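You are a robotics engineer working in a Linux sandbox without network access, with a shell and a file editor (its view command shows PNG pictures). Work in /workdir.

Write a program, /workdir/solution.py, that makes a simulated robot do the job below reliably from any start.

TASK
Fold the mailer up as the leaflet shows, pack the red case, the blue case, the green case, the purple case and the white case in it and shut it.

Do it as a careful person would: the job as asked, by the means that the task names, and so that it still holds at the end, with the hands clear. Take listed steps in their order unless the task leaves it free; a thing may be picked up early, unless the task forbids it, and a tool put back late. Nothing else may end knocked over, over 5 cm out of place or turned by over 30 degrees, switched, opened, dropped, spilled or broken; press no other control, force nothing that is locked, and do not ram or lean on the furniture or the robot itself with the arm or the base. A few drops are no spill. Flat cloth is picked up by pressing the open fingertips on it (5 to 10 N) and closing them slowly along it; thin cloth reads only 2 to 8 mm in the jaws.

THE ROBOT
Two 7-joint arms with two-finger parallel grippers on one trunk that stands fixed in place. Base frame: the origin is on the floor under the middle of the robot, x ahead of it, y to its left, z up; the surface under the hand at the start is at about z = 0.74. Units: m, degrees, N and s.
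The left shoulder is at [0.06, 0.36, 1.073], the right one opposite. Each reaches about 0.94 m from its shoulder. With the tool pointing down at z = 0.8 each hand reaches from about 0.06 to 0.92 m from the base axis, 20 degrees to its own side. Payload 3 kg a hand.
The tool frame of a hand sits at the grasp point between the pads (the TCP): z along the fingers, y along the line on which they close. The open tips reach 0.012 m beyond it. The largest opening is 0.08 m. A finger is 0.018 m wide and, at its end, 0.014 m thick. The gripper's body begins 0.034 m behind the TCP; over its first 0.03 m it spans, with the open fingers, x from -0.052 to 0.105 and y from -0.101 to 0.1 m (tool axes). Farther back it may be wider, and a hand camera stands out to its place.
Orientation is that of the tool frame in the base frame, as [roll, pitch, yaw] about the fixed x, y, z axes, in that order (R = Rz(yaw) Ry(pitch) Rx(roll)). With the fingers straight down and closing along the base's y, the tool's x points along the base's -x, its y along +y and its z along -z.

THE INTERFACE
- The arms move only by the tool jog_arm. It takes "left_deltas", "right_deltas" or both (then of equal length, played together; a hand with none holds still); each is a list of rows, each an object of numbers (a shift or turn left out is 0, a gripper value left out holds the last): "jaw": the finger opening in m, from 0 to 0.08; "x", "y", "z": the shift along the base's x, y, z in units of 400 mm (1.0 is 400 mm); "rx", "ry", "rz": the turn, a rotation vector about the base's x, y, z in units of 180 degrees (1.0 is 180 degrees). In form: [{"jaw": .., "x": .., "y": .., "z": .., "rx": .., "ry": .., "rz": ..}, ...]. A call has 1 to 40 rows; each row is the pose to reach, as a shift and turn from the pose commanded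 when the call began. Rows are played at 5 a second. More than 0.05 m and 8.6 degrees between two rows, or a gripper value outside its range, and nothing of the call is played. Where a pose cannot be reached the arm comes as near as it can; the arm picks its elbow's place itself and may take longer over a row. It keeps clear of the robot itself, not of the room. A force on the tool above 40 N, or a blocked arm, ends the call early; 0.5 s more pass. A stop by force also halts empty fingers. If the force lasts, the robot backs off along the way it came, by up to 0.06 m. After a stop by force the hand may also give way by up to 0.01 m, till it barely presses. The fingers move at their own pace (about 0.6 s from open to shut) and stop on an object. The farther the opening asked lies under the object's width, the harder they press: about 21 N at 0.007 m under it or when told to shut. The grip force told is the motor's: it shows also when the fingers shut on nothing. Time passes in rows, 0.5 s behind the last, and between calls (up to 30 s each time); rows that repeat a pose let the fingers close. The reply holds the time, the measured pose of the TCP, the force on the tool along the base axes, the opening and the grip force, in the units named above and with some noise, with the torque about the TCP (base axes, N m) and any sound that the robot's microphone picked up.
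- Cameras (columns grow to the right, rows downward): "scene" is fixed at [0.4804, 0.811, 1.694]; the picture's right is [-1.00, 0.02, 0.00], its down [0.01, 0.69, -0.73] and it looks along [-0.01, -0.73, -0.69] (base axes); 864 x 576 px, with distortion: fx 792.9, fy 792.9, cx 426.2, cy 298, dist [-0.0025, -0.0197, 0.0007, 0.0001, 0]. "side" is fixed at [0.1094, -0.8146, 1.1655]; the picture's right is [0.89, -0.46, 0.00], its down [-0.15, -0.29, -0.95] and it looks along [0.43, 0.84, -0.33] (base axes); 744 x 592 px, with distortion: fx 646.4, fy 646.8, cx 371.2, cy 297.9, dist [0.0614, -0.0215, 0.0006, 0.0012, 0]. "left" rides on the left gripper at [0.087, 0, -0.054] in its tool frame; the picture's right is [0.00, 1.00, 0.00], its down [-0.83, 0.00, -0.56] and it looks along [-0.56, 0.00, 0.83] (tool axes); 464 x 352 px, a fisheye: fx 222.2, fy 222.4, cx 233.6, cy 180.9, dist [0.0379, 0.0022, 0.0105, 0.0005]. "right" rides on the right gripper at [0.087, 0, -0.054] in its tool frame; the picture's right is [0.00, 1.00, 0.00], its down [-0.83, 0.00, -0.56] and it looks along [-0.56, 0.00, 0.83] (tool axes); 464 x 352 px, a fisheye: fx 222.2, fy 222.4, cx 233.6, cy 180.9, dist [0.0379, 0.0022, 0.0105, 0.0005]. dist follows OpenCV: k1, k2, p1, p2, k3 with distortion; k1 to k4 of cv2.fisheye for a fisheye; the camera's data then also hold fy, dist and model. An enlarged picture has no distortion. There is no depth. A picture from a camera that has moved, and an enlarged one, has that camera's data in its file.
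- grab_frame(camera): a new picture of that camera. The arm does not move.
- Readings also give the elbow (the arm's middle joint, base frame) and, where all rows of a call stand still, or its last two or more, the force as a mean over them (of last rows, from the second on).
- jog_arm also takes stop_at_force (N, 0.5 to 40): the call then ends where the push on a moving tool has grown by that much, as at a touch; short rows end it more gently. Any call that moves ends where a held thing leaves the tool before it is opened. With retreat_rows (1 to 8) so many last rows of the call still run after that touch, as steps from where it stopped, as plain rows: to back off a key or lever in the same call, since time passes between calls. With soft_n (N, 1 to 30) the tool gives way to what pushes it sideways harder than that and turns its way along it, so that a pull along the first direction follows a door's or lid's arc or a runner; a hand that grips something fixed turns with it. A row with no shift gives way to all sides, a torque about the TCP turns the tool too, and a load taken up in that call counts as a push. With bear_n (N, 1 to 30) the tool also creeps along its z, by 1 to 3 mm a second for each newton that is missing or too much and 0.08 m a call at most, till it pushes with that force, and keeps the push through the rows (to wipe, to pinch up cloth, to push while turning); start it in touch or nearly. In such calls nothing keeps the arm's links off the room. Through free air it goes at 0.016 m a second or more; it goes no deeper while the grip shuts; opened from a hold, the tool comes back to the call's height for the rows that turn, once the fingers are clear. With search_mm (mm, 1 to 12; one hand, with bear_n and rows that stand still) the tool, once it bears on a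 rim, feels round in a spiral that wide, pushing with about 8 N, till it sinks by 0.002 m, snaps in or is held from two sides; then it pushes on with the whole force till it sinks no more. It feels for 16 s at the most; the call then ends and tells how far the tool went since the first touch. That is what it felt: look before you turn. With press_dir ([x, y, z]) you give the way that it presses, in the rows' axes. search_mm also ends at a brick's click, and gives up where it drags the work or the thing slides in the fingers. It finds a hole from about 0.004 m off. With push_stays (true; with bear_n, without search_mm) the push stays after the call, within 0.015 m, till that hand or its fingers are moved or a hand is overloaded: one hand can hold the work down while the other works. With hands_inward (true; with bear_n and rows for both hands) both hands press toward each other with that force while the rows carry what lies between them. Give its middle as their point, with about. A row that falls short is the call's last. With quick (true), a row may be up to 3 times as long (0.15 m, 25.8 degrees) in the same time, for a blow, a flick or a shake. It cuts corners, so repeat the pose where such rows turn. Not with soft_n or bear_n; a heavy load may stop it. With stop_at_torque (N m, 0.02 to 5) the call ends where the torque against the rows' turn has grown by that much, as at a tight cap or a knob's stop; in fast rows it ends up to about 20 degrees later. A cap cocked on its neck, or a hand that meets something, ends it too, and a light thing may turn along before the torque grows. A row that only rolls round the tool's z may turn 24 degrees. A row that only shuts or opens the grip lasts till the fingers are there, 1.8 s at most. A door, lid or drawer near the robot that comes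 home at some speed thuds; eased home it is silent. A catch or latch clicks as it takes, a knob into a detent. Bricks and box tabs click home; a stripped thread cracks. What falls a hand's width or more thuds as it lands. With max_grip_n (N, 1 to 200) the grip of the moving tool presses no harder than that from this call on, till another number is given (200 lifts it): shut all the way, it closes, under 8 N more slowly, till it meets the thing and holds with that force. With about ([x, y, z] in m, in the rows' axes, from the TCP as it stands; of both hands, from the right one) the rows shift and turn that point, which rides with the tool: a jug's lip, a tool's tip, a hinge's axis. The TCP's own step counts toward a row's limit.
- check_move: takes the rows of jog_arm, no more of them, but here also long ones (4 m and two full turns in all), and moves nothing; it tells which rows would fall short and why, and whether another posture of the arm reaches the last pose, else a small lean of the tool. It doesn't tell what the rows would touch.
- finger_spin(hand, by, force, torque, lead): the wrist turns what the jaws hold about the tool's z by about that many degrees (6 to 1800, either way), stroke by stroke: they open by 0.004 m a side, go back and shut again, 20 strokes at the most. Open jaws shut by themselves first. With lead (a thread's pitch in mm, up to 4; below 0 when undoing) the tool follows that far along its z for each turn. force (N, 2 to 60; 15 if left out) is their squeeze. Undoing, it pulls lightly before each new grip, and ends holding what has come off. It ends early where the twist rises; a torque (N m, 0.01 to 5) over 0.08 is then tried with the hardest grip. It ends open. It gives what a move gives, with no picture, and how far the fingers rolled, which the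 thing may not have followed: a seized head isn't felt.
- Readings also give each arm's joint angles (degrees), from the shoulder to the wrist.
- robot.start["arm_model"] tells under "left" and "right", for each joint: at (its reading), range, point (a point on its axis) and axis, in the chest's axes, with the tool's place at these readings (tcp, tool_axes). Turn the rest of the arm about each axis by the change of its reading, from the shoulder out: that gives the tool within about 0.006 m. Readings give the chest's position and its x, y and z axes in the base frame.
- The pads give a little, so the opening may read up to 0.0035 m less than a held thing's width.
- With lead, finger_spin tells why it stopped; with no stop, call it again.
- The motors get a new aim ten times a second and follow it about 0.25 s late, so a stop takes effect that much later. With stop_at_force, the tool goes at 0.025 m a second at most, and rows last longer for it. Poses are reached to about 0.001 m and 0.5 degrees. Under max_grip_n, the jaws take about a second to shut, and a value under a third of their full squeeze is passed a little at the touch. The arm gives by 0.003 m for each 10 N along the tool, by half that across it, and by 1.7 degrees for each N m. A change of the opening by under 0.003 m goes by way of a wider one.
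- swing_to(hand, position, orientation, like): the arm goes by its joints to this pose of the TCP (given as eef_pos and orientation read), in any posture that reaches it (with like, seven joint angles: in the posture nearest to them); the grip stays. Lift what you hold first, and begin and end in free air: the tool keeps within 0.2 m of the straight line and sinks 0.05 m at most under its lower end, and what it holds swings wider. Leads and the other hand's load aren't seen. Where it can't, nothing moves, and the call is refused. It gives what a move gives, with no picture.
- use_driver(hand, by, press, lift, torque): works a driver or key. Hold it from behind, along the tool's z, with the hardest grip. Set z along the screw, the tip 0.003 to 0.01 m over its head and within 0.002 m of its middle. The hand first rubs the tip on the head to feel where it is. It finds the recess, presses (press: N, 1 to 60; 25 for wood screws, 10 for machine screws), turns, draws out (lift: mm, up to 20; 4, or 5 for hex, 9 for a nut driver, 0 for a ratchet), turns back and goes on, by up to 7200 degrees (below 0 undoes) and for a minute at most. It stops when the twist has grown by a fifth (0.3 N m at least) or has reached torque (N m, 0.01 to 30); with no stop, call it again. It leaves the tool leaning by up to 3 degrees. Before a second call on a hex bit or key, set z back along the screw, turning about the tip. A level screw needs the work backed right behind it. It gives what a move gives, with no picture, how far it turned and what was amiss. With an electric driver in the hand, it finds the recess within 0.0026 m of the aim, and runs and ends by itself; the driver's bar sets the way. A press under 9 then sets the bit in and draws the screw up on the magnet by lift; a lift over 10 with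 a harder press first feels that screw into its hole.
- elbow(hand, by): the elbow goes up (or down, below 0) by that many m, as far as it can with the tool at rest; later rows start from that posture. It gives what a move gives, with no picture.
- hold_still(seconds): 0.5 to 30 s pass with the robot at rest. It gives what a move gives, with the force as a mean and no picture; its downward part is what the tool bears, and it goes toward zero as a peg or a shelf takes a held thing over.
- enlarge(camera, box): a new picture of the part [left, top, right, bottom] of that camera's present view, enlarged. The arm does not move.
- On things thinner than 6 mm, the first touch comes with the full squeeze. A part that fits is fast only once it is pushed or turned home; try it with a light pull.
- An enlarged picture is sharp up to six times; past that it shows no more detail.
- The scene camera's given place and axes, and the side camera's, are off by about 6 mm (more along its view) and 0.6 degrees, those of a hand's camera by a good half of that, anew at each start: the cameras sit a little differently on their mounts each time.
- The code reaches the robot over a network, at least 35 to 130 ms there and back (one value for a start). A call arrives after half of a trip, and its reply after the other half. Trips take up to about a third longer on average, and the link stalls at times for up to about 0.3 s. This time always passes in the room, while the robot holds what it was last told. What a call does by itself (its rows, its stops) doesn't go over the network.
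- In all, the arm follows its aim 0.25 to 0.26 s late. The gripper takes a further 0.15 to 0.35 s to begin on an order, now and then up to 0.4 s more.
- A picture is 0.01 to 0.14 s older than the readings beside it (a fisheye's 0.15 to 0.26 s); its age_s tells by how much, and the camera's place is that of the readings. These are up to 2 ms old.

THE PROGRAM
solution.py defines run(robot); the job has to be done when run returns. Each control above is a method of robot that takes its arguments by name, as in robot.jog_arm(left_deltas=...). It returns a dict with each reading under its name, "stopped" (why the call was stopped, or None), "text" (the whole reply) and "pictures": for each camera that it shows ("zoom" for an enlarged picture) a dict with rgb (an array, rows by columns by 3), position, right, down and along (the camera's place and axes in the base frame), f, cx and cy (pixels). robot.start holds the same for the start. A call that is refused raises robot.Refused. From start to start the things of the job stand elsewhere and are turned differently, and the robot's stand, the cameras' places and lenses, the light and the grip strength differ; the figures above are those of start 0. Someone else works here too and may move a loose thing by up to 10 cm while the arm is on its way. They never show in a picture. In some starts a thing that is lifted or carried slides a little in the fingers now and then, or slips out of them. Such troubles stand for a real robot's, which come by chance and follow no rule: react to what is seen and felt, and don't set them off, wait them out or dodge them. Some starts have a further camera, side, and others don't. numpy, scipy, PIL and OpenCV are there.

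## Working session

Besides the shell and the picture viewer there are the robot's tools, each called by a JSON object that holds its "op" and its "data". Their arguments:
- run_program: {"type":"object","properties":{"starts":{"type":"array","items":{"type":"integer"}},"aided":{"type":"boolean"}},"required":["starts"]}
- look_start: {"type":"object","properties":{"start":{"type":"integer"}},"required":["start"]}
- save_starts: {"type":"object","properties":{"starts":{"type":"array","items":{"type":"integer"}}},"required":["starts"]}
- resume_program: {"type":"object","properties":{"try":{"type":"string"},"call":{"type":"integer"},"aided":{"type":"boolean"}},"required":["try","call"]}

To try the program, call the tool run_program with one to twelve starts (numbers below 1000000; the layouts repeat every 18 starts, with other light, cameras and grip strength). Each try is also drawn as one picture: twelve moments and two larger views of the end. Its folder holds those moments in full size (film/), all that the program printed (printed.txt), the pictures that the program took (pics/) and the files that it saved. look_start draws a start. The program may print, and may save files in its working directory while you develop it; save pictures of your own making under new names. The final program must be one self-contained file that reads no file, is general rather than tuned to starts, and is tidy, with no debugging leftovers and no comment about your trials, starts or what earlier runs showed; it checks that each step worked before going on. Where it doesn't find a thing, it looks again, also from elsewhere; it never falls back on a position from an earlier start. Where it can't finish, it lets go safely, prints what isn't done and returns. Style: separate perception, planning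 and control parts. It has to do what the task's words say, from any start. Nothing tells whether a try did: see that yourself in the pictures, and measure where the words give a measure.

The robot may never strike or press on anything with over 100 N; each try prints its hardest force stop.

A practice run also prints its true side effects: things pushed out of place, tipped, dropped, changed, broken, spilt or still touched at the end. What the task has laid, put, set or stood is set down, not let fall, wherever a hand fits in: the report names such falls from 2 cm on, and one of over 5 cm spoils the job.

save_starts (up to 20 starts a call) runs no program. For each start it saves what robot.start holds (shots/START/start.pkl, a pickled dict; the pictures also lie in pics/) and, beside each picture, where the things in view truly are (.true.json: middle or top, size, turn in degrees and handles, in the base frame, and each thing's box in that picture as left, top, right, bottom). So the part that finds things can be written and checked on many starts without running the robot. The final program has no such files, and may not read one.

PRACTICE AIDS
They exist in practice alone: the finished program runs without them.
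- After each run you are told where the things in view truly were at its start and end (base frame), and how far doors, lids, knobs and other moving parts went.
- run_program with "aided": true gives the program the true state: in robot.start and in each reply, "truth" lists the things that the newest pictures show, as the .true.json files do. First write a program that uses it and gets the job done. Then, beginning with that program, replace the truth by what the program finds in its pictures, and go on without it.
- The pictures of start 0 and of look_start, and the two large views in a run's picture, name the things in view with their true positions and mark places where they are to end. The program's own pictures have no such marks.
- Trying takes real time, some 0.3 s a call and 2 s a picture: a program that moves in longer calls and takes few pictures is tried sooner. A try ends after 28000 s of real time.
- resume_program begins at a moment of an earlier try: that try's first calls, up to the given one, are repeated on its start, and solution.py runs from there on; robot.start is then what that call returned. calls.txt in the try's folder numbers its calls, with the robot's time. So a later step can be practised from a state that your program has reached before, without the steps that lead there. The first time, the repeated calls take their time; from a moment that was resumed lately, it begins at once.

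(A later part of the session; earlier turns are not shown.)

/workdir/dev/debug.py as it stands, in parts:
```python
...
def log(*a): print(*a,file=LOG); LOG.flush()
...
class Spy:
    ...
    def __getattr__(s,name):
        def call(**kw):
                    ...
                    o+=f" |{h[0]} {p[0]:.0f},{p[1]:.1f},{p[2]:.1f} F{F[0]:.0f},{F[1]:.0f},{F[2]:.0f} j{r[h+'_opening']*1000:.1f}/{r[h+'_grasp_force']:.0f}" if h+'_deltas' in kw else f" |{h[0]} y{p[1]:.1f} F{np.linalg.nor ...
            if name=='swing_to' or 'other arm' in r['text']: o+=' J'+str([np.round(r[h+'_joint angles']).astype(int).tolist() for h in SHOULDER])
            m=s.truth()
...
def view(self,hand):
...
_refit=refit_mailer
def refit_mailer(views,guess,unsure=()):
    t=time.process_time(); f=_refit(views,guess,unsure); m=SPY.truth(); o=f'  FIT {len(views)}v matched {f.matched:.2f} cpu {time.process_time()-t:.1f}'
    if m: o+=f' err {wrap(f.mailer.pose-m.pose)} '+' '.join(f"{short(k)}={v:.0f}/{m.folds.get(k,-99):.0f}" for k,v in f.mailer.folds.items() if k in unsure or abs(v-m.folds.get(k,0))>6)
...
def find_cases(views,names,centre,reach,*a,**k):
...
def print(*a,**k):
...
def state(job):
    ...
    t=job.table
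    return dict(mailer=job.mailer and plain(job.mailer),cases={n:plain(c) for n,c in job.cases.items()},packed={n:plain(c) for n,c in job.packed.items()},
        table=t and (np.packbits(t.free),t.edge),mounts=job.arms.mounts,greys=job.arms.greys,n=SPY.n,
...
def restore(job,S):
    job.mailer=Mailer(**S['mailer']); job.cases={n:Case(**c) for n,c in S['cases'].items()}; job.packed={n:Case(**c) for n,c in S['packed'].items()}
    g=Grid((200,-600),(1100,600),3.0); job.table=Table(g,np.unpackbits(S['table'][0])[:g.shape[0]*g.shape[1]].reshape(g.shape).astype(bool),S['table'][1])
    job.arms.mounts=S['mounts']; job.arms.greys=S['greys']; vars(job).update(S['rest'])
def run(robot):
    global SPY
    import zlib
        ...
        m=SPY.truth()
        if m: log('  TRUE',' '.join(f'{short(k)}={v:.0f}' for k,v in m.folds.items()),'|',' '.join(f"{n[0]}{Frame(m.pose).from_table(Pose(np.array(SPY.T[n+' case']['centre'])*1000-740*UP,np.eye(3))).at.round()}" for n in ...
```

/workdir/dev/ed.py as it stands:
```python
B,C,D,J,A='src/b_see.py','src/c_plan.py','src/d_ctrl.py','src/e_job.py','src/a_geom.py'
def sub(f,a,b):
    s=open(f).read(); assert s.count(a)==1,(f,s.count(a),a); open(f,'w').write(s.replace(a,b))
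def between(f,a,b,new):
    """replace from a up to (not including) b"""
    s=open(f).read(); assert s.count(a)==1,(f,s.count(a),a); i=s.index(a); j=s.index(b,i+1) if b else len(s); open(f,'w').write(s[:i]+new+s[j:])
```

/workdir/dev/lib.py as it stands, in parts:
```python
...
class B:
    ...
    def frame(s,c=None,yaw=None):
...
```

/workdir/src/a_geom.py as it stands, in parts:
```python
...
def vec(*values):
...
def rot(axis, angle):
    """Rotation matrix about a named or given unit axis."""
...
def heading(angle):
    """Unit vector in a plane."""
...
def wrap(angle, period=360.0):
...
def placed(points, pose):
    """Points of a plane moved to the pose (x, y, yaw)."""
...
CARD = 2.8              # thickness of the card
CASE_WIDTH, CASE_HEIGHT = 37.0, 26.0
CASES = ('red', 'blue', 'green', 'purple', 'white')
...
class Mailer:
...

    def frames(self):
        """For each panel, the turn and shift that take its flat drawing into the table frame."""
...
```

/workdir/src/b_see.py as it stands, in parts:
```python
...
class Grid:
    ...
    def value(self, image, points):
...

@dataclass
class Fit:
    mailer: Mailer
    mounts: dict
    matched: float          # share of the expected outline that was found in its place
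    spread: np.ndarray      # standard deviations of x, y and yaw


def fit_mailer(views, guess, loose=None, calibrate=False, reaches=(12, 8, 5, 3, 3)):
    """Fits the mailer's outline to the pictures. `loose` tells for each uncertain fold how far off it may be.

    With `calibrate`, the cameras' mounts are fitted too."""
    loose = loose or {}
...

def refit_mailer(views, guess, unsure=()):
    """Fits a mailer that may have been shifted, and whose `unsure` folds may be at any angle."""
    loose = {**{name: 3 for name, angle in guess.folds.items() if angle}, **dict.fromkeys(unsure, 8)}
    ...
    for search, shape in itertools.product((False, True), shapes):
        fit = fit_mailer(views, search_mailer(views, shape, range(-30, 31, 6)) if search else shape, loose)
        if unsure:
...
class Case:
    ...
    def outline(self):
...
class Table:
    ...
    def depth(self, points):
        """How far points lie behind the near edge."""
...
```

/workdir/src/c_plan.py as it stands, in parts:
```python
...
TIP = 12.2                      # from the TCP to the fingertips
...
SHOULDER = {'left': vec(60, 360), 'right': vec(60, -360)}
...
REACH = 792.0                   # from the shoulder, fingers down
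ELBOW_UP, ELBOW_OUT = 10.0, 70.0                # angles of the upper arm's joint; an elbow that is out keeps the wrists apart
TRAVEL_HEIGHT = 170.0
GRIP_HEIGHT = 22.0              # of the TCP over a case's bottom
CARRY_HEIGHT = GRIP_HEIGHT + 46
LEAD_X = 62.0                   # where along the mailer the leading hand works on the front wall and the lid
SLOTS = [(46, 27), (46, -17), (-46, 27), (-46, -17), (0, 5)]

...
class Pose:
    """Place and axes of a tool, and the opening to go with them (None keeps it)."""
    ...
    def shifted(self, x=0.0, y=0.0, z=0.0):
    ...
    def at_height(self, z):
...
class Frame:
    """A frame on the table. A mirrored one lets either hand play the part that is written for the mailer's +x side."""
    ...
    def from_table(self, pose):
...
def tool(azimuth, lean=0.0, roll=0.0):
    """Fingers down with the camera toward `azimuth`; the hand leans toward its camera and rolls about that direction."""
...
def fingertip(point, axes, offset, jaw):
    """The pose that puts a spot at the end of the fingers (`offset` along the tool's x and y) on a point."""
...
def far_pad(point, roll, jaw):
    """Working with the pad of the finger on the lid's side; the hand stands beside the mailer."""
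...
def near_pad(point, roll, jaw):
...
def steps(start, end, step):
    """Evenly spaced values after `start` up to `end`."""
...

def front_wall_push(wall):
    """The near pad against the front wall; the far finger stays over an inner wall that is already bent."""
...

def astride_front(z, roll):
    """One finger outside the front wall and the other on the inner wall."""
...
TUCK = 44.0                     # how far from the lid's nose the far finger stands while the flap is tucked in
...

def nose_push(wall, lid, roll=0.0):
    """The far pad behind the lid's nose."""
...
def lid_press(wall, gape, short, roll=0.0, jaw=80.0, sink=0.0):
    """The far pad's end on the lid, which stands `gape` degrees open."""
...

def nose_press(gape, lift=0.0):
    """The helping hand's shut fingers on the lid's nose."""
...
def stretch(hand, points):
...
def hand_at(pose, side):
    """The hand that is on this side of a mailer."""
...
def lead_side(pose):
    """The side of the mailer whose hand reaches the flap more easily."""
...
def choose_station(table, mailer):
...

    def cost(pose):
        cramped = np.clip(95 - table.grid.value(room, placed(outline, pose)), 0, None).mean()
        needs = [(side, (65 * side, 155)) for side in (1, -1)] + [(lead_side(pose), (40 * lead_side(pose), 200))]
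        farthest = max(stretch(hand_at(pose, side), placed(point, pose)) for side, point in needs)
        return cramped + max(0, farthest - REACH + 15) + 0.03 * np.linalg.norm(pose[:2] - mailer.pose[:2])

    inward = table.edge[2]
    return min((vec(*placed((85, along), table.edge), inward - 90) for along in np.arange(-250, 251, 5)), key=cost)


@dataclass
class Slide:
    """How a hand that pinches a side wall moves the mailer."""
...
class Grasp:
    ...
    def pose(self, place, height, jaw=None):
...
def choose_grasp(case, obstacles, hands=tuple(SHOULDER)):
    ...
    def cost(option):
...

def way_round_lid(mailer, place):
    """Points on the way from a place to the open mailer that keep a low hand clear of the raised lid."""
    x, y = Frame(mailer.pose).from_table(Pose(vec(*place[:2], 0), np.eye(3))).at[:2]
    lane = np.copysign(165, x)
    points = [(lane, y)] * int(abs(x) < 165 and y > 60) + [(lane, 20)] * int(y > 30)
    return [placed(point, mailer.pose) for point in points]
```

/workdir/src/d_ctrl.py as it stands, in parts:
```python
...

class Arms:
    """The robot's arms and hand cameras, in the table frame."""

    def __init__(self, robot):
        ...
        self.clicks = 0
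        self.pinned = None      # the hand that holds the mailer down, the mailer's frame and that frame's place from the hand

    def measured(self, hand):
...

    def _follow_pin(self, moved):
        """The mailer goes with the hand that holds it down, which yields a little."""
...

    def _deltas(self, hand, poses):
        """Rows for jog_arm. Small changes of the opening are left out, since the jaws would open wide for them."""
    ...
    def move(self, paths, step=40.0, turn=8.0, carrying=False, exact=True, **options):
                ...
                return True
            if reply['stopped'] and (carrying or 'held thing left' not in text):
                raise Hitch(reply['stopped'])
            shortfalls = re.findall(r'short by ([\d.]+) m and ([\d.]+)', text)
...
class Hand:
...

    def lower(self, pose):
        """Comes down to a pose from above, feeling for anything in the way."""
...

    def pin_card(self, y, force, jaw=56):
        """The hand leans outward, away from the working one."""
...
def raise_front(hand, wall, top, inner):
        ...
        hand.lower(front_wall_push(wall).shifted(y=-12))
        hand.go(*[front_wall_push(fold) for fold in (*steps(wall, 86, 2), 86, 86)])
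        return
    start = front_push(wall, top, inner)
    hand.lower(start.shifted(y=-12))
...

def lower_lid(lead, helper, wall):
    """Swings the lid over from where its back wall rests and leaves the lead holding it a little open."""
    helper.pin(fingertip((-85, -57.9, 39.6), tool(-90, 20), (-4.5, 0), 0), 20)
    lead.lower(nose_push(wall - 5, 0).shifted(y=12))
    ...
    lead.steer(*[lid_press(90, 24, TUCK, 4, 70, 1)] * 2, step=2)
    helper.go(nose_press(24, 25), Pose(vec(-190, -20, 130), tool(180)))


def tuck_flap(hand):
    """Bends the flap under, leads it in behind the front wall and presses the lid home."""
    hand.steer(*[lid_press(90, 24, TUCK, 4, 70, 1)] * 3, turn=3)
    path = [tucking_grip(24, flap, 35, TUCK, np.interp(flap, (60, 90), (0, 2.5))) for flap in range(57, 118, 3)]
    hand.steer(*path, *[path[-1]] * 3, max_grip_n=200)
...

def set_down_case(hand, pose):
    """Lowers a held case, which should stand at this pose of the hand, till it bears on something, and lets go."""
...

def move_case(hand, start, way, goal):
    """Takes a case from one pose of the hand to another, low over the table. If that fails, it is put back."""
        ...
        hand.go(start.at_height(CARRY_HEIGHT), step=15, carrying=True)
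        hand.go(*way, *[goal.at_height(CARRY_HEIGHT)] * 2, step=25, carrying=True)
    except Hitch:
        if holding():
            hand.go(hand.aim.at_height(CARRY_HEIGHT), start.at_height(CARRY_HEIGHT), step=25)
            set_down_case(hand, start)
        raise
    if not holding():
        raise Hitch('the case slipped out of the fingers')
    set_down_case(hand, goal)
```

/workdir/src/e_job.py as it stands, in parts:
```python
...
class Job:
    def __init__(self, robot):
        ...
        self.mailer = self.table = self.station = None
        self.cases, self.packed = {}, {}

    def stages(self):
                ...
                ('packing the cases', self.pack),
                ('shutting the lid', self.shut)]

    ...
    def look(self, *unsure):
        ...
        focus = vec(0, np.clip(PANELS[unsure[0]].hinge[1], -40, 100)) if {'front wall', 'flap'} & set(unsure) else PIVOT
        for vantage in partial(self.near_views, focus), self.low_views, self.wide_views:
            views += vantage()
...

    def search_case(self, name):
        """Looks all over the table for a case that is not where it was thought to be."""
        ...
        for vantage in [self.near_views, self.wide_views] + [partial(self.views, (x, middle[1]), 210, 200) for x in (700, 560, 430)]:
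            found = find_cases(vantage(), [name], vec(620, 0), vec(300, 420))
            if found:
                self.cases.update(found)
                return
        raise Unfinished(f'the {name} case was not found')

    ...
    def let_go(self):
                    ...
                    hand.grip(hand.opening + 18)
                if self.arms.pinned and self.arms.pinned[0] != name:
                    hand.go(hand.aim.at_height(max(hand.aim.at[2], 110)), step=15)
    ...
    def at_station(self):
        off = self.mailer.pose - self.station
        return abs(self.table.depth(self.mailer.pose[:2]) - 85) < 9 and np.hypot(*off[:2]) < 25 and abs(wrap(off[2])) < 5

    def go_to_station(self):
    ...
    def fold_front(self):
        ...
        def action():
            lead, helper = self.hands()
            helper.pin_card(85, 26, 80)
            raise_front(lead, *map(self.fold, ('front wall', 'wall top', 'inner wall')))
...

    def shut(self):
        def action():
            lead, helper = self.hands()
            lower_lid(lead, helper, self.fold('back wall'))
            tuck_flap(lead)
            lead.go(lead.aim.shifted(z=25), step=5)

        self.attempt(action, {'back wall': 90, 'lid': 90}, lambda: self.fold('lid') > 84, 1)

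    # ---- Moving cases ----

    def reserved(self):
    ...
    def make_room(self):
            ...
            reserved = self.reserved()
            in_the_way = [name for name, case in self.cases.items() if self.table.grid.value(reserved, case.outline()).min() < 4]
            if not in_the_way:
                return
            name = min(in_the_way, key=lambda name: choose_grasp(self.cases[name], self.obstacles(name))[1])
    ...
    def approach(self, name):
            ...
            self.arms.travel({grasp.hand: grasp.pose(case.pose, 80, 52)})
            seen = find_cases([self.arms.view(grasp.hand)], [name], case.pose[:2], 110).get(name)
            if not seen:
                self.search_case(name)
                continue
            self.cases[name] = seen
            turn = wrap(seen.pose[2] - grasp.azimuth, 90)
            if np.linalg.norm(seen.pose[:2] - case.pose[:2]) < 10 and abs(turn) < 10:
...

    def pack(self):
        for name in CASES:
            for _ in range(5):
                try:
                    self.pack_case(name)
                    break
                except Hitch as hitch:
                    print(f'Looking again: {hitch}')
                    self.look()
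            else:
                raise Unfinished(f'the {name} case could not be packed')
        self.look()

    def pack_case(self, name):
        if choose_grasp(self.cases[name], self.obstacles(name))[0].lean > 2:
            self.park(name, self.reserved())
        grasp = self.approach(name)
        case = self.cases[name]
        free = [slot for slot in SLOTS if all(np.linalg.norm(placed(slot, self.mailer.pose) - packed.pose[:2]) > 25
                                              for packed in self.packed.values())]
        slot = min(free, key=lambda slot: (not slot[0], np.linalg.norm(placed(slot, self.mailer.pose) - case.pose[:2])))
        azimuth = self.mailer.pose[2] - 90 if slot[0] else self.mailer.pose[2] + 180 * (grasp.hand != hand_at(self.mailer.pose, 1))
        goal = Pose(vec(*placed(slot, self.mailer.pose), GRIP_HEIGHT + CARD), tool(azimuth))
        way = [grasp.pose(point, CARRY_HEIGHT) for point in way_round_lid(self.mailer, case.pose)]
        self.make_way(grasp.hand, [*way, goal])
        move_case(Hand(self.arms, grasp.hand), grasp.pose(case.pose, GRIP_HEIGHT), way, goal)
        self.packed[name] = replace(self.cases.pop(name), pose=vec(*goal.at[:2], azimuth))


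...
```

```bash
cd /workdir && cat > /tmp/e2.py <<'EOF'
exec(open('dev/ed.py').read())
# pin as a class, renewed once after an overload
sub(D,'''class Arms:
''','''@dataclass
class Pin:
    """A hand that holds the mailer down."""
    hand: str
    force: float
    frame: Frame            # of the mailer
    offset: np.ndarray      # from the hand to that frame
    renewals: int = 1


class Arms:
''')
sub(D,'''        self.pinned = None      # the hand that holds the mailer down, the mailer's frame and that frame's place from the hand
''','''        self.pin = None
''')
between(D,'    def _follow_pin','    def _deltas','''    def hold_down(self, pin):
        self.pin = pin
        self.move({pin.hand: [self.aims[pin.hand]] * 9}, bear_n=pin.force, push_stays=True, press_dir=[0, 0, -1])

    def _follow_pin(self, moved):
        """The mailer goes with the hand that holds it down, which yields a little."""
        if self.pin and self.pin.hand in moved:
            self.pin = None
        elif self.pin:
            self.pin.frame.origin[:2] = self.measured(self.pin.hand).at[:2] + self.pin.offset

    def _renew_pin(self, stopped):
        """Holds the mailer down again if a jolt made that hand let go."""
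        pin = self.pin
        if not (pin and pin.renewals and f'({pin.hand} hand)' in stopped):
            return False
        self.aims[pin.hand] = self.measured(pin.hand)
        self.hold_down(replace(pin, renewals=pin.renewals - 1))
        return True

''')
sub(D,'''            if reply['stopped'] and (carrying or 'held thing left' not in text):
                raise''','''            if reply['stopped'] and (carrying or 'held thing left' not in text) and not self._renew_pin(reply['stopped']):
                raise''')
between(D,'    def lower(self, pose)','    def pin_card','''    def descend(self, pose):
        """Comes down to a pose, feeling for anything in the way."""
        if self.go(pose, step=5, stop_at_force=5):
            raise Hitch('something was in the way of the fingers')
        if np.linalg.norm(self.force) < 2:
            self.arms.settle(self.name, 0.4)

    def lower(self, pose):
        self.travel(pose.at_height(max(pose.at[2] + 20, 58)))
        self.descend(pose)

    def feel_for(self, pose):
        """From just above, finds a surface that should stop the hand at this pose."""
        if not self.go(pose.shifted(z=-5), step=0.8, stop_at_force=2):
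            raise Hitch('the fingers found nothing to stand on')

    def touch(self, pose):
        self.lower(pose.shifted(z=4.5))
        self.feel_for(pose)

    def hold_down(self, force):
        """Presses on the mailer till the hand is moved again."""
        self.arms.hold_down(Pin(self.name, force, self.frame, self.frame.origin[:2] - self.arms.measured(self.name).at[:2]))

    def pin(self, pose, force):
        self.travel(pose.at_height(TRAVEL_HEIGHT))
        self.arms.swing_elbow(self.name, ELBOW_OUT)
        self.touch(pose)
        self.hold_down(force)

''')
sub(J,"if self.arms.pinned and self.arms.pinned[0] != name:","if self.arms.pin and self.arms.pin.hand != name:")
sub(J,"helper.pin_card(85, 26, 80)","helper.pin_card(85, 23, 80)")
# retry of the front: far finger comes from above
between(C,'def front_wall_push','def astride_front','''def front_wall_push(wall, jaw=80.0):
    """The near pad against the front wall; the far finger stays high over an inner wall that is already bent."""
    y, z = (-56.5, CARD / 2) + 36.8 * heading(180 - wall) + CARD / 2 * heading(270 - wall)
    return near_pad((LEAD_X, y + 2, z - 6), 40, jaw)


''')
sub(D,'''        hand.go(*[front_wall_push(fold) for fold in (*steps(wall, 86, 2), 86, 86)])
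        return
''','''        hand.go(*[front_wall_push(fold) for fold in steps(wall, 86, 2)])
        hand.go(*[front_wall_push(86, jaw) for jaw in (72, 64, 56, 48, 41, 34, 34, 34)])
        hand.go(*[astride_front(34, roll) for roll in (35, 30, 25, 20, 15)])
        return
''')
# station depth
between(C,'    def cost(pose):\n        cramped','@dataclass\nclass Slide','''    def cost(pose):
        cramped = np.clip(95 - table.grid.value(room, placed(outline, pose)), 0, None).mean()
        needs = [(side, (65 * side, 155)) for side in (1, -1)] + [(lead_side(pose), (40 * lead_side(pose), 215))]
        farthest = max(stretch(hand_at(pose, side), placed(point, pose)) for side, point in needs)
        return (cramped + max(0, farthest - REACH + 15) + 0.03 * np.linalg.norm(pose[:2] - mailer.pose[:2])
                - 0.1 * table.depth(pose[:2]))

    places = itertools.product((85, 74), np.arange(-250, 251, 5))
    return min((vec(*placed(place, table.edge), table.edge[2] - 90) for place in places), key=cost)


''')
sub(J,'''        return abs(self.table.depth(self.mailer.pose[:2]) - 85) < 9 and np.hypot(*off[:2]) < 25 and abs(wrap(off[2])) < 5
''','''        return abs(off[:2] @ heading(self.table.edge[2])) < 6 and np.hypot(*off[:2]) < 25 and abs(wrap(off[2])) < 5
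''')
# tuck with the mailer held down
sub(C,'''def nose_push(''','''def on_front_corner():
    """The helping hand's shut fingers on the front wall, leaning out of the lid's way."""
    return fingertip((-86, -57.9, 39.6), tool(-100, 20), (-4.5, 0), 0)


def nose_push(''')
sub(D,"helper.pin(fingertip((-85, -57.9, 39.6), tool(-90, 20), (-4.5, 0), 0), 20)","helper.pin(on_front_corner(), 20)")
sub(D,'''    helper.go(nose_press(24, 25), Pose(vec(-190, -20, 130), tool(180)))
''','''    helper.go(nose_press(24, 25), Pose(vec(-190, -20, 130), tool(180)))
    corner = on_front_corner()
    helper.go(corner.shifted(x=-30, y=-40, z=36), *[corner.shifted(y=-6, z=16)] * 2, step=20)
    helper.descend(corner.shifted(z=4.5))
    helper.feel_for(corner)
    helper.hold_down(16)
''')
between(J,'    def shut(self)','    # ---- Moving cases','''    def shut(self):
        def action():
            lead, helper = self.hands()
            lower_lid(lead, helper, self.fold('back wall'))
            if not any(tuck_flap(lead) for _ in range(3)):
                raise Hitch('the flap would not go in')
            lead.go(lead.aim.shifted(z=25), step=5)

        self.attempt(action, {'back wall': 90, 'lid': 90}, lambda: self.fold('lid') > 84, 1)

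''')
EOF
python3 /tmp/e2.py && grep -n "pinned" src/* ; ./mk dev 8 069_start10 8
```

```text
resume /workdir/runs/069_start10 call 320
```

{"op": "resume_program", "data": {"try": "069_start10", "call": 320, "aided": true}}

```text
start 10: the program ran to its end; ended at 817 s after 15 calls; force stops 0; side effects: none; picture: runs/072_start10/film.png
truly, at the start (base frame, m): mailer middle [0.6, -0.054, 0.741], turned -79.0 degrees; red case middle [0.487, 0.157, 0.753], turned 23.0 degrees; mailer inside top [0.601, -0.053, 0.743], turned -79.0 degrees; blue case middle [0.717, 0.18, 0.753], turned 103.0 degrees; green case middle [0.788, 0.208, 0.753], turned -72.0 degrees; purple case middle [0.496, -0.229, 0.753], turned -119.0 degrees; white case middle [0.822, -0.175, 0.753], turned -138.0 degrees; wooden cloth tray middle [0.614, -0.37, 0.76], turned -90.0 degrees; claw ring pattern middle [0.611, 0.437, 0.766], turned -99.0 degrees; mailer right front ear middle [0.548, -0.181, 0.741], turned to 0.0 degrees (shut 90.0, open 0.0); mailer right side middle [0.622, -0.167, 0.741], turned to 0.0 degrees (shut 90.0, open 0.0); claw ring pattern middle [0.611, 0.479, 0.766], turned -87.0 degrees; mailer right back ear middle [0.695, -0.152, 0.741], turned to 0.0 degrees (shut 90.0, open 0.0); mailer left side middle [0.577, 0.059, 0.741], turned to 0.0 degrees (shut 90.0, open 0.0); mailer left front ear middle [0.503, 0.044, 0.741], turned to 0.0 degrees (shut 90.0, open 0.0); mailer left back ear middle [0.65, 0.073, 0.741], turned to 0.0 degrees (shut 90.0, open 0.0)
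truly, at the end (base frame, m): mailer middle [0.649, -0.054, 0.742], turned -81.0 degrees; red case middle [0.501, 0.022, 0.756], turned -6.0 degrees; mailer inside top [0.651, -0.054, 0.743], turned -81.0 degrees; blue case middle [0.542, 0.02, 0.756], turned 85.0 degrees; green case middle [0.788, 0.208, 0.753], turned -72.0 degrees; purple case middle [0.49, -0.065, 0.753], turned -96.0 degrees; white case middle [0.519, -0.028, 0.756], turned -95.0 degrees; mailer right front ear middle [0.591, -0.179, 0.743], turned to 0.6 degrees (shut 90.0, open 0.0); mailer left front ear middle [0.561, 0.045, 0.757], turned to -32.1 degrees (shut 90.0, open 0.0); mailer left side middle [0.634, 0.045, 0.76], turned to 79.6 degrees (shut 90.0, open 0.0); mailer right side middle [0.667, -0.168, 0.743], turned to 4.6 degrees (shut 90.0, open 0.0); mailer front wall middle [0.575, -0.065, 0.742], turned to -0.1 degrees (shut 90.0, open 0.0); mailer wall top middle [0.553, -0.069, 0.741], turned to -0.0 degrees (shut 90.0, open 0.0); mailer inner wall middle [0.532, -0.072, 0.741], turned to 0.1 degrees (shut 90.0, open 0.0); mailer left back ear middle [0.701, 0.068, 0.757], turned to -37.9 degrees (shut 90.0, open 0.0); mailer right back ear middle [0.74, -0.156, 0.743], turned to 0.0 degrees (shut 90.0, open 0.0)
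truly, parts that move: mailer right front ear turns from 90 (shut) to 0 (open) degrees: 0 at the start, 0 to 0.6 on the way, 0.6 at the end; mailer right side turns from 90 (shut) to 0 (open) degrees: 0 at the start, 0 to 5.7 on the way, 4.6 at the end; mailer right back ear turns from 90 (shut) to 0 (open) degrees: 0 at the start, 0 to 0.1 on the way, 0 at the end; mailer left side turns from 90 (shut) to 0 (open) degrees: 0 at the start, -0.1 to 157 on the way, 79.6 at the end; mailer left front ear turns from 90 (shut) to 0 (open) degrees: 0 at the start, -67.9 to 0 on the way, -32.1 at the end; mailer left back ear turns from 90 (shut) to 0 (open) degrees: 0 at the start, -67.9 to 0.1 on the way, -37.9 at the end; mailer front wall turns from 90 (shut) to 0 (open) degrees: -0 at the start, -0.1 to 0.3 on the way, -0.1 at the end; mailer wall top turns from 90 (shut) to 0 (open) degrees: -0 at the start, -0.2 to 0.3 on the way, -0 at the end
Looking again: the fingers found nothing to stand on
FAILED the mailer could not be made out
```

```bash
cd /workdir && ./lg 072 8 | tail -36
```

```text
== 072_start10
#### 8 shutting the lid (call 320, 743 s)
322 749s swing_elbow<pin J[[-33, 6, 65, 148, -50, 15, 63], [-25, 6, 40, 134, -6, 42, -71]] | 
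324 752s descend<lower |l -88,-65.5,54.8 F-1,-0,0 j0.0/32 | 
325 755s feel_for<touch |l -87,-66.6,44.1 F-0,1,0 j0.0/33 | 
  PRINT Looking again: the fingers found nothing to stand on
329 761s swing_elbow<raise_elbows J[[0, 17, 28, 125, -11, 42, -55], [-18, 15, 40, 130, -15, 40, -58]] | 
  FIT 2v matched 0.19 cpu 19.6 err [-55.8   0.1 -13.8] s+=94/5 fe+=85/1 be+=95/0 s-=95/80 fe-=80/-32 be-=90/-38 fw=89/-0 wt=81/-0 iw=97/0 w+=101/-99 w-=103/-99 f=65/-99 bw=11/-99 l=1/-99
  FIT 4v matched 0.15 cpu 39.9 err [-69.1   4.9 -11.5] s+=96/5 fe+=86/1 be+=95/0 s-=97/80 fe-=80/-32 be-=90/-38 fw=91/-0 wt=81/-0 iw=97/0 w+=102/-99 w-=103/-99 f=64/-99 bw=13/-99 l=3/-99
  FIT 6v matched 0.15 cpu 59.5 err [-68.6   4.7 -11.2] s+=98/5 fe+=85/1 be+=95/0 s-=97/80 fe-=80/-32 be-=90/-38 fw=91/-0 wt=81/-0 iw=97/0 w+=102/-99 w-=103/-99 f=64/-99 bw=13/-99 l=3/-99
```

```bash
cd /workdir && cat > /tmp/e3.py <<'EOF'
exec(open('dev/ed.py').read())
# ---- lid: one path for first try and retry
sub(C,'''def nose_press(gape''','''def lid_swing(wall, lid):
    """The far finger behind the lid, on its nose as long as the lid leans back."""
    return nose_push(wall, lid) if wall + lid < 97 else lid_press(wall, 180 - wall - lid, 14)


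def lid_lowering(wall, gape, sink=0.0):
    """The far pad on the middle of the lid, with the lid's nose clear of the gripper's body."""
    short = np.interp(gape, (24, 50, 62, 72, 85), (TUCK, 52, 56, 45, 42))
    return lid_press(wall, gape, short, np.interp(gape, (24, 40, 62, 75), (-2, 0, -7, 0)), sink=sink)


def nose_press(gape''')
between(D,'def lower_lid','def tuck_flap','''def swing_lid_over(lead, helper, wall, lid):
    """Stands the back wall up from these folds and brings the lid forward. Returns how far open the lead then holds it."""
    helper.pin(on_front_corner(), 20)
    lead.lower(nose_push(wall - 5, lid).shifted(y=12))
    lead.go(nose_push(wall - 5, lid), nose_push(wall, lid), lid_swing(wall + 3, lid + 5),
            *[lid_swing(angle, lid + 13) for angle in steps(wall + 4, 82, 4)])
    first, last = 85 - lid, min(62, 78 - lid)
    lead.go(*[lid_press(83, first, 42)] * 2, step=6)
    lead.go(*[lid_lowering(min(90, 84 + 0.4 * (first - gape)), gape) for gape in steps(first, last, 2.5)])
    return last


def lower_lid(lead, helper, gape):
    """The helper presses the lid down by its nose till the lead can hold it alone, and goes back to holding the mailer."""
    aside, corner = Pose(vec(-190, -20, 130), tool(180)), on_front_corner()
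    helper.go(helper.aim.shifted(z=18), helper.aim.shifted(y=-40, z=36), aside, step=20)
    helper.go(Pose(vec(-190, 20, 190), tool(180, 6)), *[nose_press(gape + 8, 30)] * 2)
    helper.arms.settle(helper.name, 0.5)
    helper.go(nose_press(gape + 8, 3), *map(nose_press, steps(gape + 8, gape - 4, 3)))
    gapes = steps(gape - 4, 24, 3)
    lead.arms.move({**helper.path(map(nose_press, gapes)), **lead.path([lid_lowering(90, gape, -2) for gape in gapes])})
    lead.go(*[lid_press(90, 24, TUCK, 2, jaw, -3) for jaw in (75, 70, 70, 70)])
    lead.steer(*[lid_press(90, 24, TUCK, 4, 70, 1)] * 2, step=2)
    helper.go(nose_press(24, 25), aside)
    helper.go(corner.shifted(x=-30, y=-40, z=36), *[corner.shifted(y=-6, z=16)] * 2, step=20)
    helper.descend(corner.shifted(z=4.5))
    helper.feel_for(corner)
    helper.hold_down(16)


def release_lid(hand):
    """Lets the lid spring open without dragging the mailer."""
    hand.grip(80)
    way = [(y, z) for y, z in ((20, 100), (60, 122), (115, 128)) if y > hand.aim.at[1] + 40]
    hand.go(*[far_pad((LEAD_X, y, z), 0, 80) for y, z in way], far_pad((LEAD_X, 120, 165), 0, 80), step=6)


def press_lid(hand):
    """Presses home a lid whose flap is in."""
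    home = Pose(vec(20, -32, 38 + TIP), tool(0), 0)
    hand.lower(home.shifted(z=45))
    hand.go(home, step=2, stop_at_force=8)


''')
between(J,'    def shut(self)','    # ---- Moving cases','''    def gape(self):
        return 180 - self.fold('back wall') - self.fold('lid')

    def shut(self):
        def action():
            lead, helper = self.hands()
            if self.gape() < 18:
                press_lid(lead)
                return
            try:
                lower_lid(lead, helper, swing_lid_over(lead, helper, self.fold('back wall'), self.fold('lid')))
                if not any(tuck_flap(lead) for _ in range(3)):
                    raise Hitch('the flap would not go in')
            except Hitch:
                if lead.aim.at[2] < 150 and abs(lead.aim.at[0] - LEAD_X) < 15:
                    release_lid(lead)
                raise

        self.attempt(action, {'back wall': 90, 'lid': 90}, lambda: self.gape() < 7)

    def withdraw(self):
        with suppress(Hitch):
            self.arms.travel({hand: Pose(vec(500, 300 * side, 300), tool(180), 80) for hand, side in (('left', 1), ('right', -1))})

''')
sub(J,'''                ('shutting the lid', self.shut)]''','''                ('shutting the lid', self.shut),
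                ('taking the hands clear', self.withdraw)]''')
# ---- packing with a look after each case
sub(C,'''def way_round_lid(mailer, place):
    """Points on the way from a place to the open mailer that keep a low hand clear of the raised lid."""
    x, y = Frame(mailer.pose).from_table(Pose(vec(*place[:2], 0), np.eye(3))).at[:2]
    lane = np.copysign(165, x)
    points = [(lane, y)] * int(abs(x) < 165 and y > 60) + [(lane, 20)] * int(y > 30)
''','''def lies_packed(mailer, case):
    return (min(abs(mailer.local(case.pose) - slot).max() for slot in SLOTS) < 7
            and abs(wrap(case.pose[2] - mailer.pose[2], 90)) < 12)


def choose_slot(taken, near):
    """The nearest free slot, corners first, edged away from the places that are taken. All are in the mailer frame."""
    def gap(place):
        return min([44, *(abs(place - other).max() for other in taken)])

    slot = min((slot for slot in SLOTS if gap(slot) > 25), key=lambda slot: (not slot[0], np.linalg.norm(slot - near)))
    return slot + max(itertools.product(range(-4, 5), repeat=2), key=lambda shift: gap(slot + shift) - 0.3 * np.hypot(*shift))


def way_round_lid(mailer, place):
    """Points on the way from a place to the open mailer that keep a low hand clear of the raised lid."""
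    x, y = mailer.local(place)
    lane = np.copysign(165, x)
    points = [(lane, y)] * int(abs(x) < 165 and y > 60) + [(lane, 20)] * int(y > 30 and not mailer.holds(place))
''')
sub(C,"SLOTS = [(46, 27), (46, -17), (-46, 27), (-46, -17), (0, 5)]","SLOTS = np.array([(46, 27), (46, -17), (-46, 27), (-46, -17), (0, 5)], float)")
sub(A,'''    def frames(self):''','''    def local(self, place):
        """A place on the table in the mailer frame."""
        return (place[:2] - self.pose[:2]) @ rot('z', self.pose[2])[:2, :2]

    def holds(self, place):
        return (abs(self.local(place)) < (96.5, 56.5)).all()

    def frames(self):''')
between(J,'    def pack(self):','def run(robot)','''    def pack(self):
        for _ in range(4 * len(CASES)):
            loose = [name for name in CASES if name not in self.packed]
            if not loose:
                return
            try:
                self.pack_case(loose[0])
            except Hitch as hitch:
                print(f'Looking again: {hitch}')
            self.look()
        raise Unfinished('the cases could not all be packed')

    def pack_case(self, name):
        if choose_grasp(self.cases[name], self.obstacles(name))[0].lean > 2:
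            self.park(name, self.reserved())
        grasp = self.approach(name)
        case, pose = self.cases[name], self.mailer.pose
        slot = choose_slot(self.packed.values(), self.mailer.local(case.pose))
        azimuth = pose[2] - 90 if abs(slot[0]) > 20 else pose[2] + 180 * (grasp.hand != hand_at(pose, 1))
        start = grasp.pose(case.pose, GRIP_HEIGHT + CARD * self.mailer.holds(case.pose))
        goal = Pose(vec(*placed(slot, pose), GRIP_HEIGHT + CARD), tool(azimuth))
        way = [grasp.pose(point, CARRY_HEIGHT) for point in way_round_lid(self.mailer, case.pose)]
        self.make_way(grasp.hand, [*way, goal])
        move_case(Hand(self.arms, grasp.hand), start, way, goal)
        self.cases[name] = Case(name, vec(*goal.at[:2], azimuth))


''')
between(J,'''        for vantage in partial(self.near_views, focus)''','    def search_case','''        for vantage, turn in (partial(self.near_views, focus), 30), (self.low_views, 30), (self.wide_views, 180):
            views += vantage()
            fit = refit_mailer(views, self.mailer, unsure, turn)
            if fit.matched > 0.6:
                self.mailer = fit.mailer
                self.track_cases(views)
                return
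        raise Unfinished('the mailer could not be made out')

    def track_cases(self, views):
        """Follows the cases from where they were. One counts as packed once it is seen in a slot, and till it is seen elsewhere."""
        for name, case in self.cases.items():
            place = placed(self.packed[name], self.mailer.pose) if name in self.packed else case.pose[:2]
            if seen := self.find_case(views, name, place, 110):
                self.packed.pop(name, None)
                if self.fold('back wall') > 14 and lies_packed(self.mailer, seen):
                    self.packed[name] = self.mailer.local(seen.pose)

    def find_case(self, views, name, place, reach):
        """Notes where a case is, if it shows within reach of a place."""
        case = find_cases(views, [name], place, reach).get(name)
        if case and self.mailer.holds(case.pose):
            case = find_cases(views, [name], case.pose[:2], 15, CASE_HEIGHT + CARD).get(name, case)
        if case:
            self.cases[name] = case
        return case

''')
sub(J,'''            found = find_cases(vantage(), [name], vec(620, 0), vec(300, 420))
            if found:
                self.cases.update(found)
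                return
''','''            if self.find_case(vantage(), name, vec(620, 0), vec(300, 420)):
                return
''')
sub(J,'''            seen = find_cases([self.arms.view(grasp.hand)], [name], case.pose[:2], 110).get(name)
            if not seen:
                self.search_case(name)
                continue
            self.cases[name] = seen
''','''            seen = self.find_case([self.arms.view(grasp.hand)], name, case.pose[:2], 110)
            if not seen:
                self.search_case(name)
                continue
''')
sub(J,'''            in_the_way = [name for name, case in self.cases.items() if self.table.grid.value(reserved, case.outline()).min() < 4]
''','''            in_the_way = [name for name, case in self.cases.items()
                          if name not in self.packed and self.table.grid.value(reserved, case.outline()).min() < 4]
''')
sub(J,"self.cases, self.packed = {}, {}","self.cases = {}\n        self.packed = {}        # places in the mailer frame")
sub(B,'''def refit_mailer(views, guess, unsure=()):
    """Fits a mailer that may have been shifted, and whose''','''def refit_mailer(views, guess, unsure, turn):
    """Fits a mailer that may have been shifted and turned by up to `turn`, and whose''')
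sub(B,"range(-30, 31, 6)","range(-turn, turn + 1, 6)")
between(D,'def set_down_case','def move_case','''def lower_case(hand, pose):
    """Lowers a held case, which should stand at this pose of the hand, till it bears on something."""
    if not hand.go(pose.shifted(z=5), step=5, stop_at_force=3):
        hand.go(pose.shifted(z=-6), step=1, stop_at_force=2)


def release_case(hand):
    hand.grip(44)
    hand.go(hand.aim.shifted(z=20), *[hand.aim.at_height(85)] * 2, step=20)


''')
between(D,'''        hand.go(*way, *[goal''',None,'''        hand.go(*way, *[goal.at_height(CARRY_HEIGHT)] * 2, step=25, carrying=True)
        if not holding():
            raise Hitch('the case slipped out of the fingers')
        lower_case(hand, goal)
        if hand.aim.at[2] > goal.at[2] + 12:
            raise Hitch('something was in the way of the case')
    except Hitch:
        if holding():
            hand.go(hand.aim.at_height(CARRY_HEIGHT), *way[::-1], start.at_height(CARRY_HEIGHT), step=25)
            lower_case(hand, start)
        raise
    finally:
        release_case(hand)
''')
s=open('dev/debug.py').read()
s=s.replace("def refit_mailer(views,guess,unsure=()):","def refit_mailer(views,guess,unsure,turn):").replace("_refit(views,guess,unsure)","_refit(views,guess,unsure,turn)")
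s=s.replace("packed={n:plain(c) for n,c in job.packed.items()}","packed=dict(job.packed)").replace("job.packed={n:Case(**c) for n,c in S['packed'].items()}","job.packed=S['packed']")
s=s.replace("""            if name=='swing_to' or""","""            if 'move_case' in names:
                h=[h for h in SHOULDER if h+'_deltas' in kw][0]; tcp=np.array(r[h+'_eef_pos'])*1000; R=Rotation.from_euler('xyz',r[h+'_orientation'],degrees=True).as_matrix()
                cs=[t for n_,t in s.T.items() if n_.endswith(' case')]
                if cs:
                    t=min(cs,key=lambda t:np.linalg.norm(np.array(t['centre'])*1000-tcp)); o+=f" {t['name'][0]}{((np.array(t['centre'])*1000-tcp)@R).round().astype(int)} t{t.get('tilt')}"
            if name=='swing_to' or""")
s=s.replace("        if m: log('  TRUE'","        if m: log('  TRUE clicks',job.arms.clicks")
open('dev/debug.py','w').write(s)
EOF
python3 /tmp/e3.py && ./mk dev 9 && python3 -c "import solution" && grep -n "set_down_case" src/*; python3 -m pyflakes --version
```

```text
python3.13: No module named pyflakes
```

```bash
cd /workdir && cat > /tmp/e4.py <<'EOF'
exec(open('dev/ed.py').read())
sub(D,'''            hand.go(hand.aim.at_height(CARRY_HEIGHT), *way[::-1], start.at_height(CARRY_HEIGHT), step=25)
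            lower_case(hand, start)
''','''            with suppress(Hitch):
                hand.go(hand.aim.at_height(CARRY_HEIGHT), *way[::-1], start.at_height(CARRY_HEIGHT), step=25)
            lower_case(hand, hand.aim.at_height(start.at[2]))
''')
sub(J,'''        for name, case in self.cases.items():
            place =''','''        for name, case in self.cases.items() if self.gape() > 60 else ():
            place =''')
EOF
python3 /tmp/e4.py && ./mk dev 9
```

```text
(no output)
```

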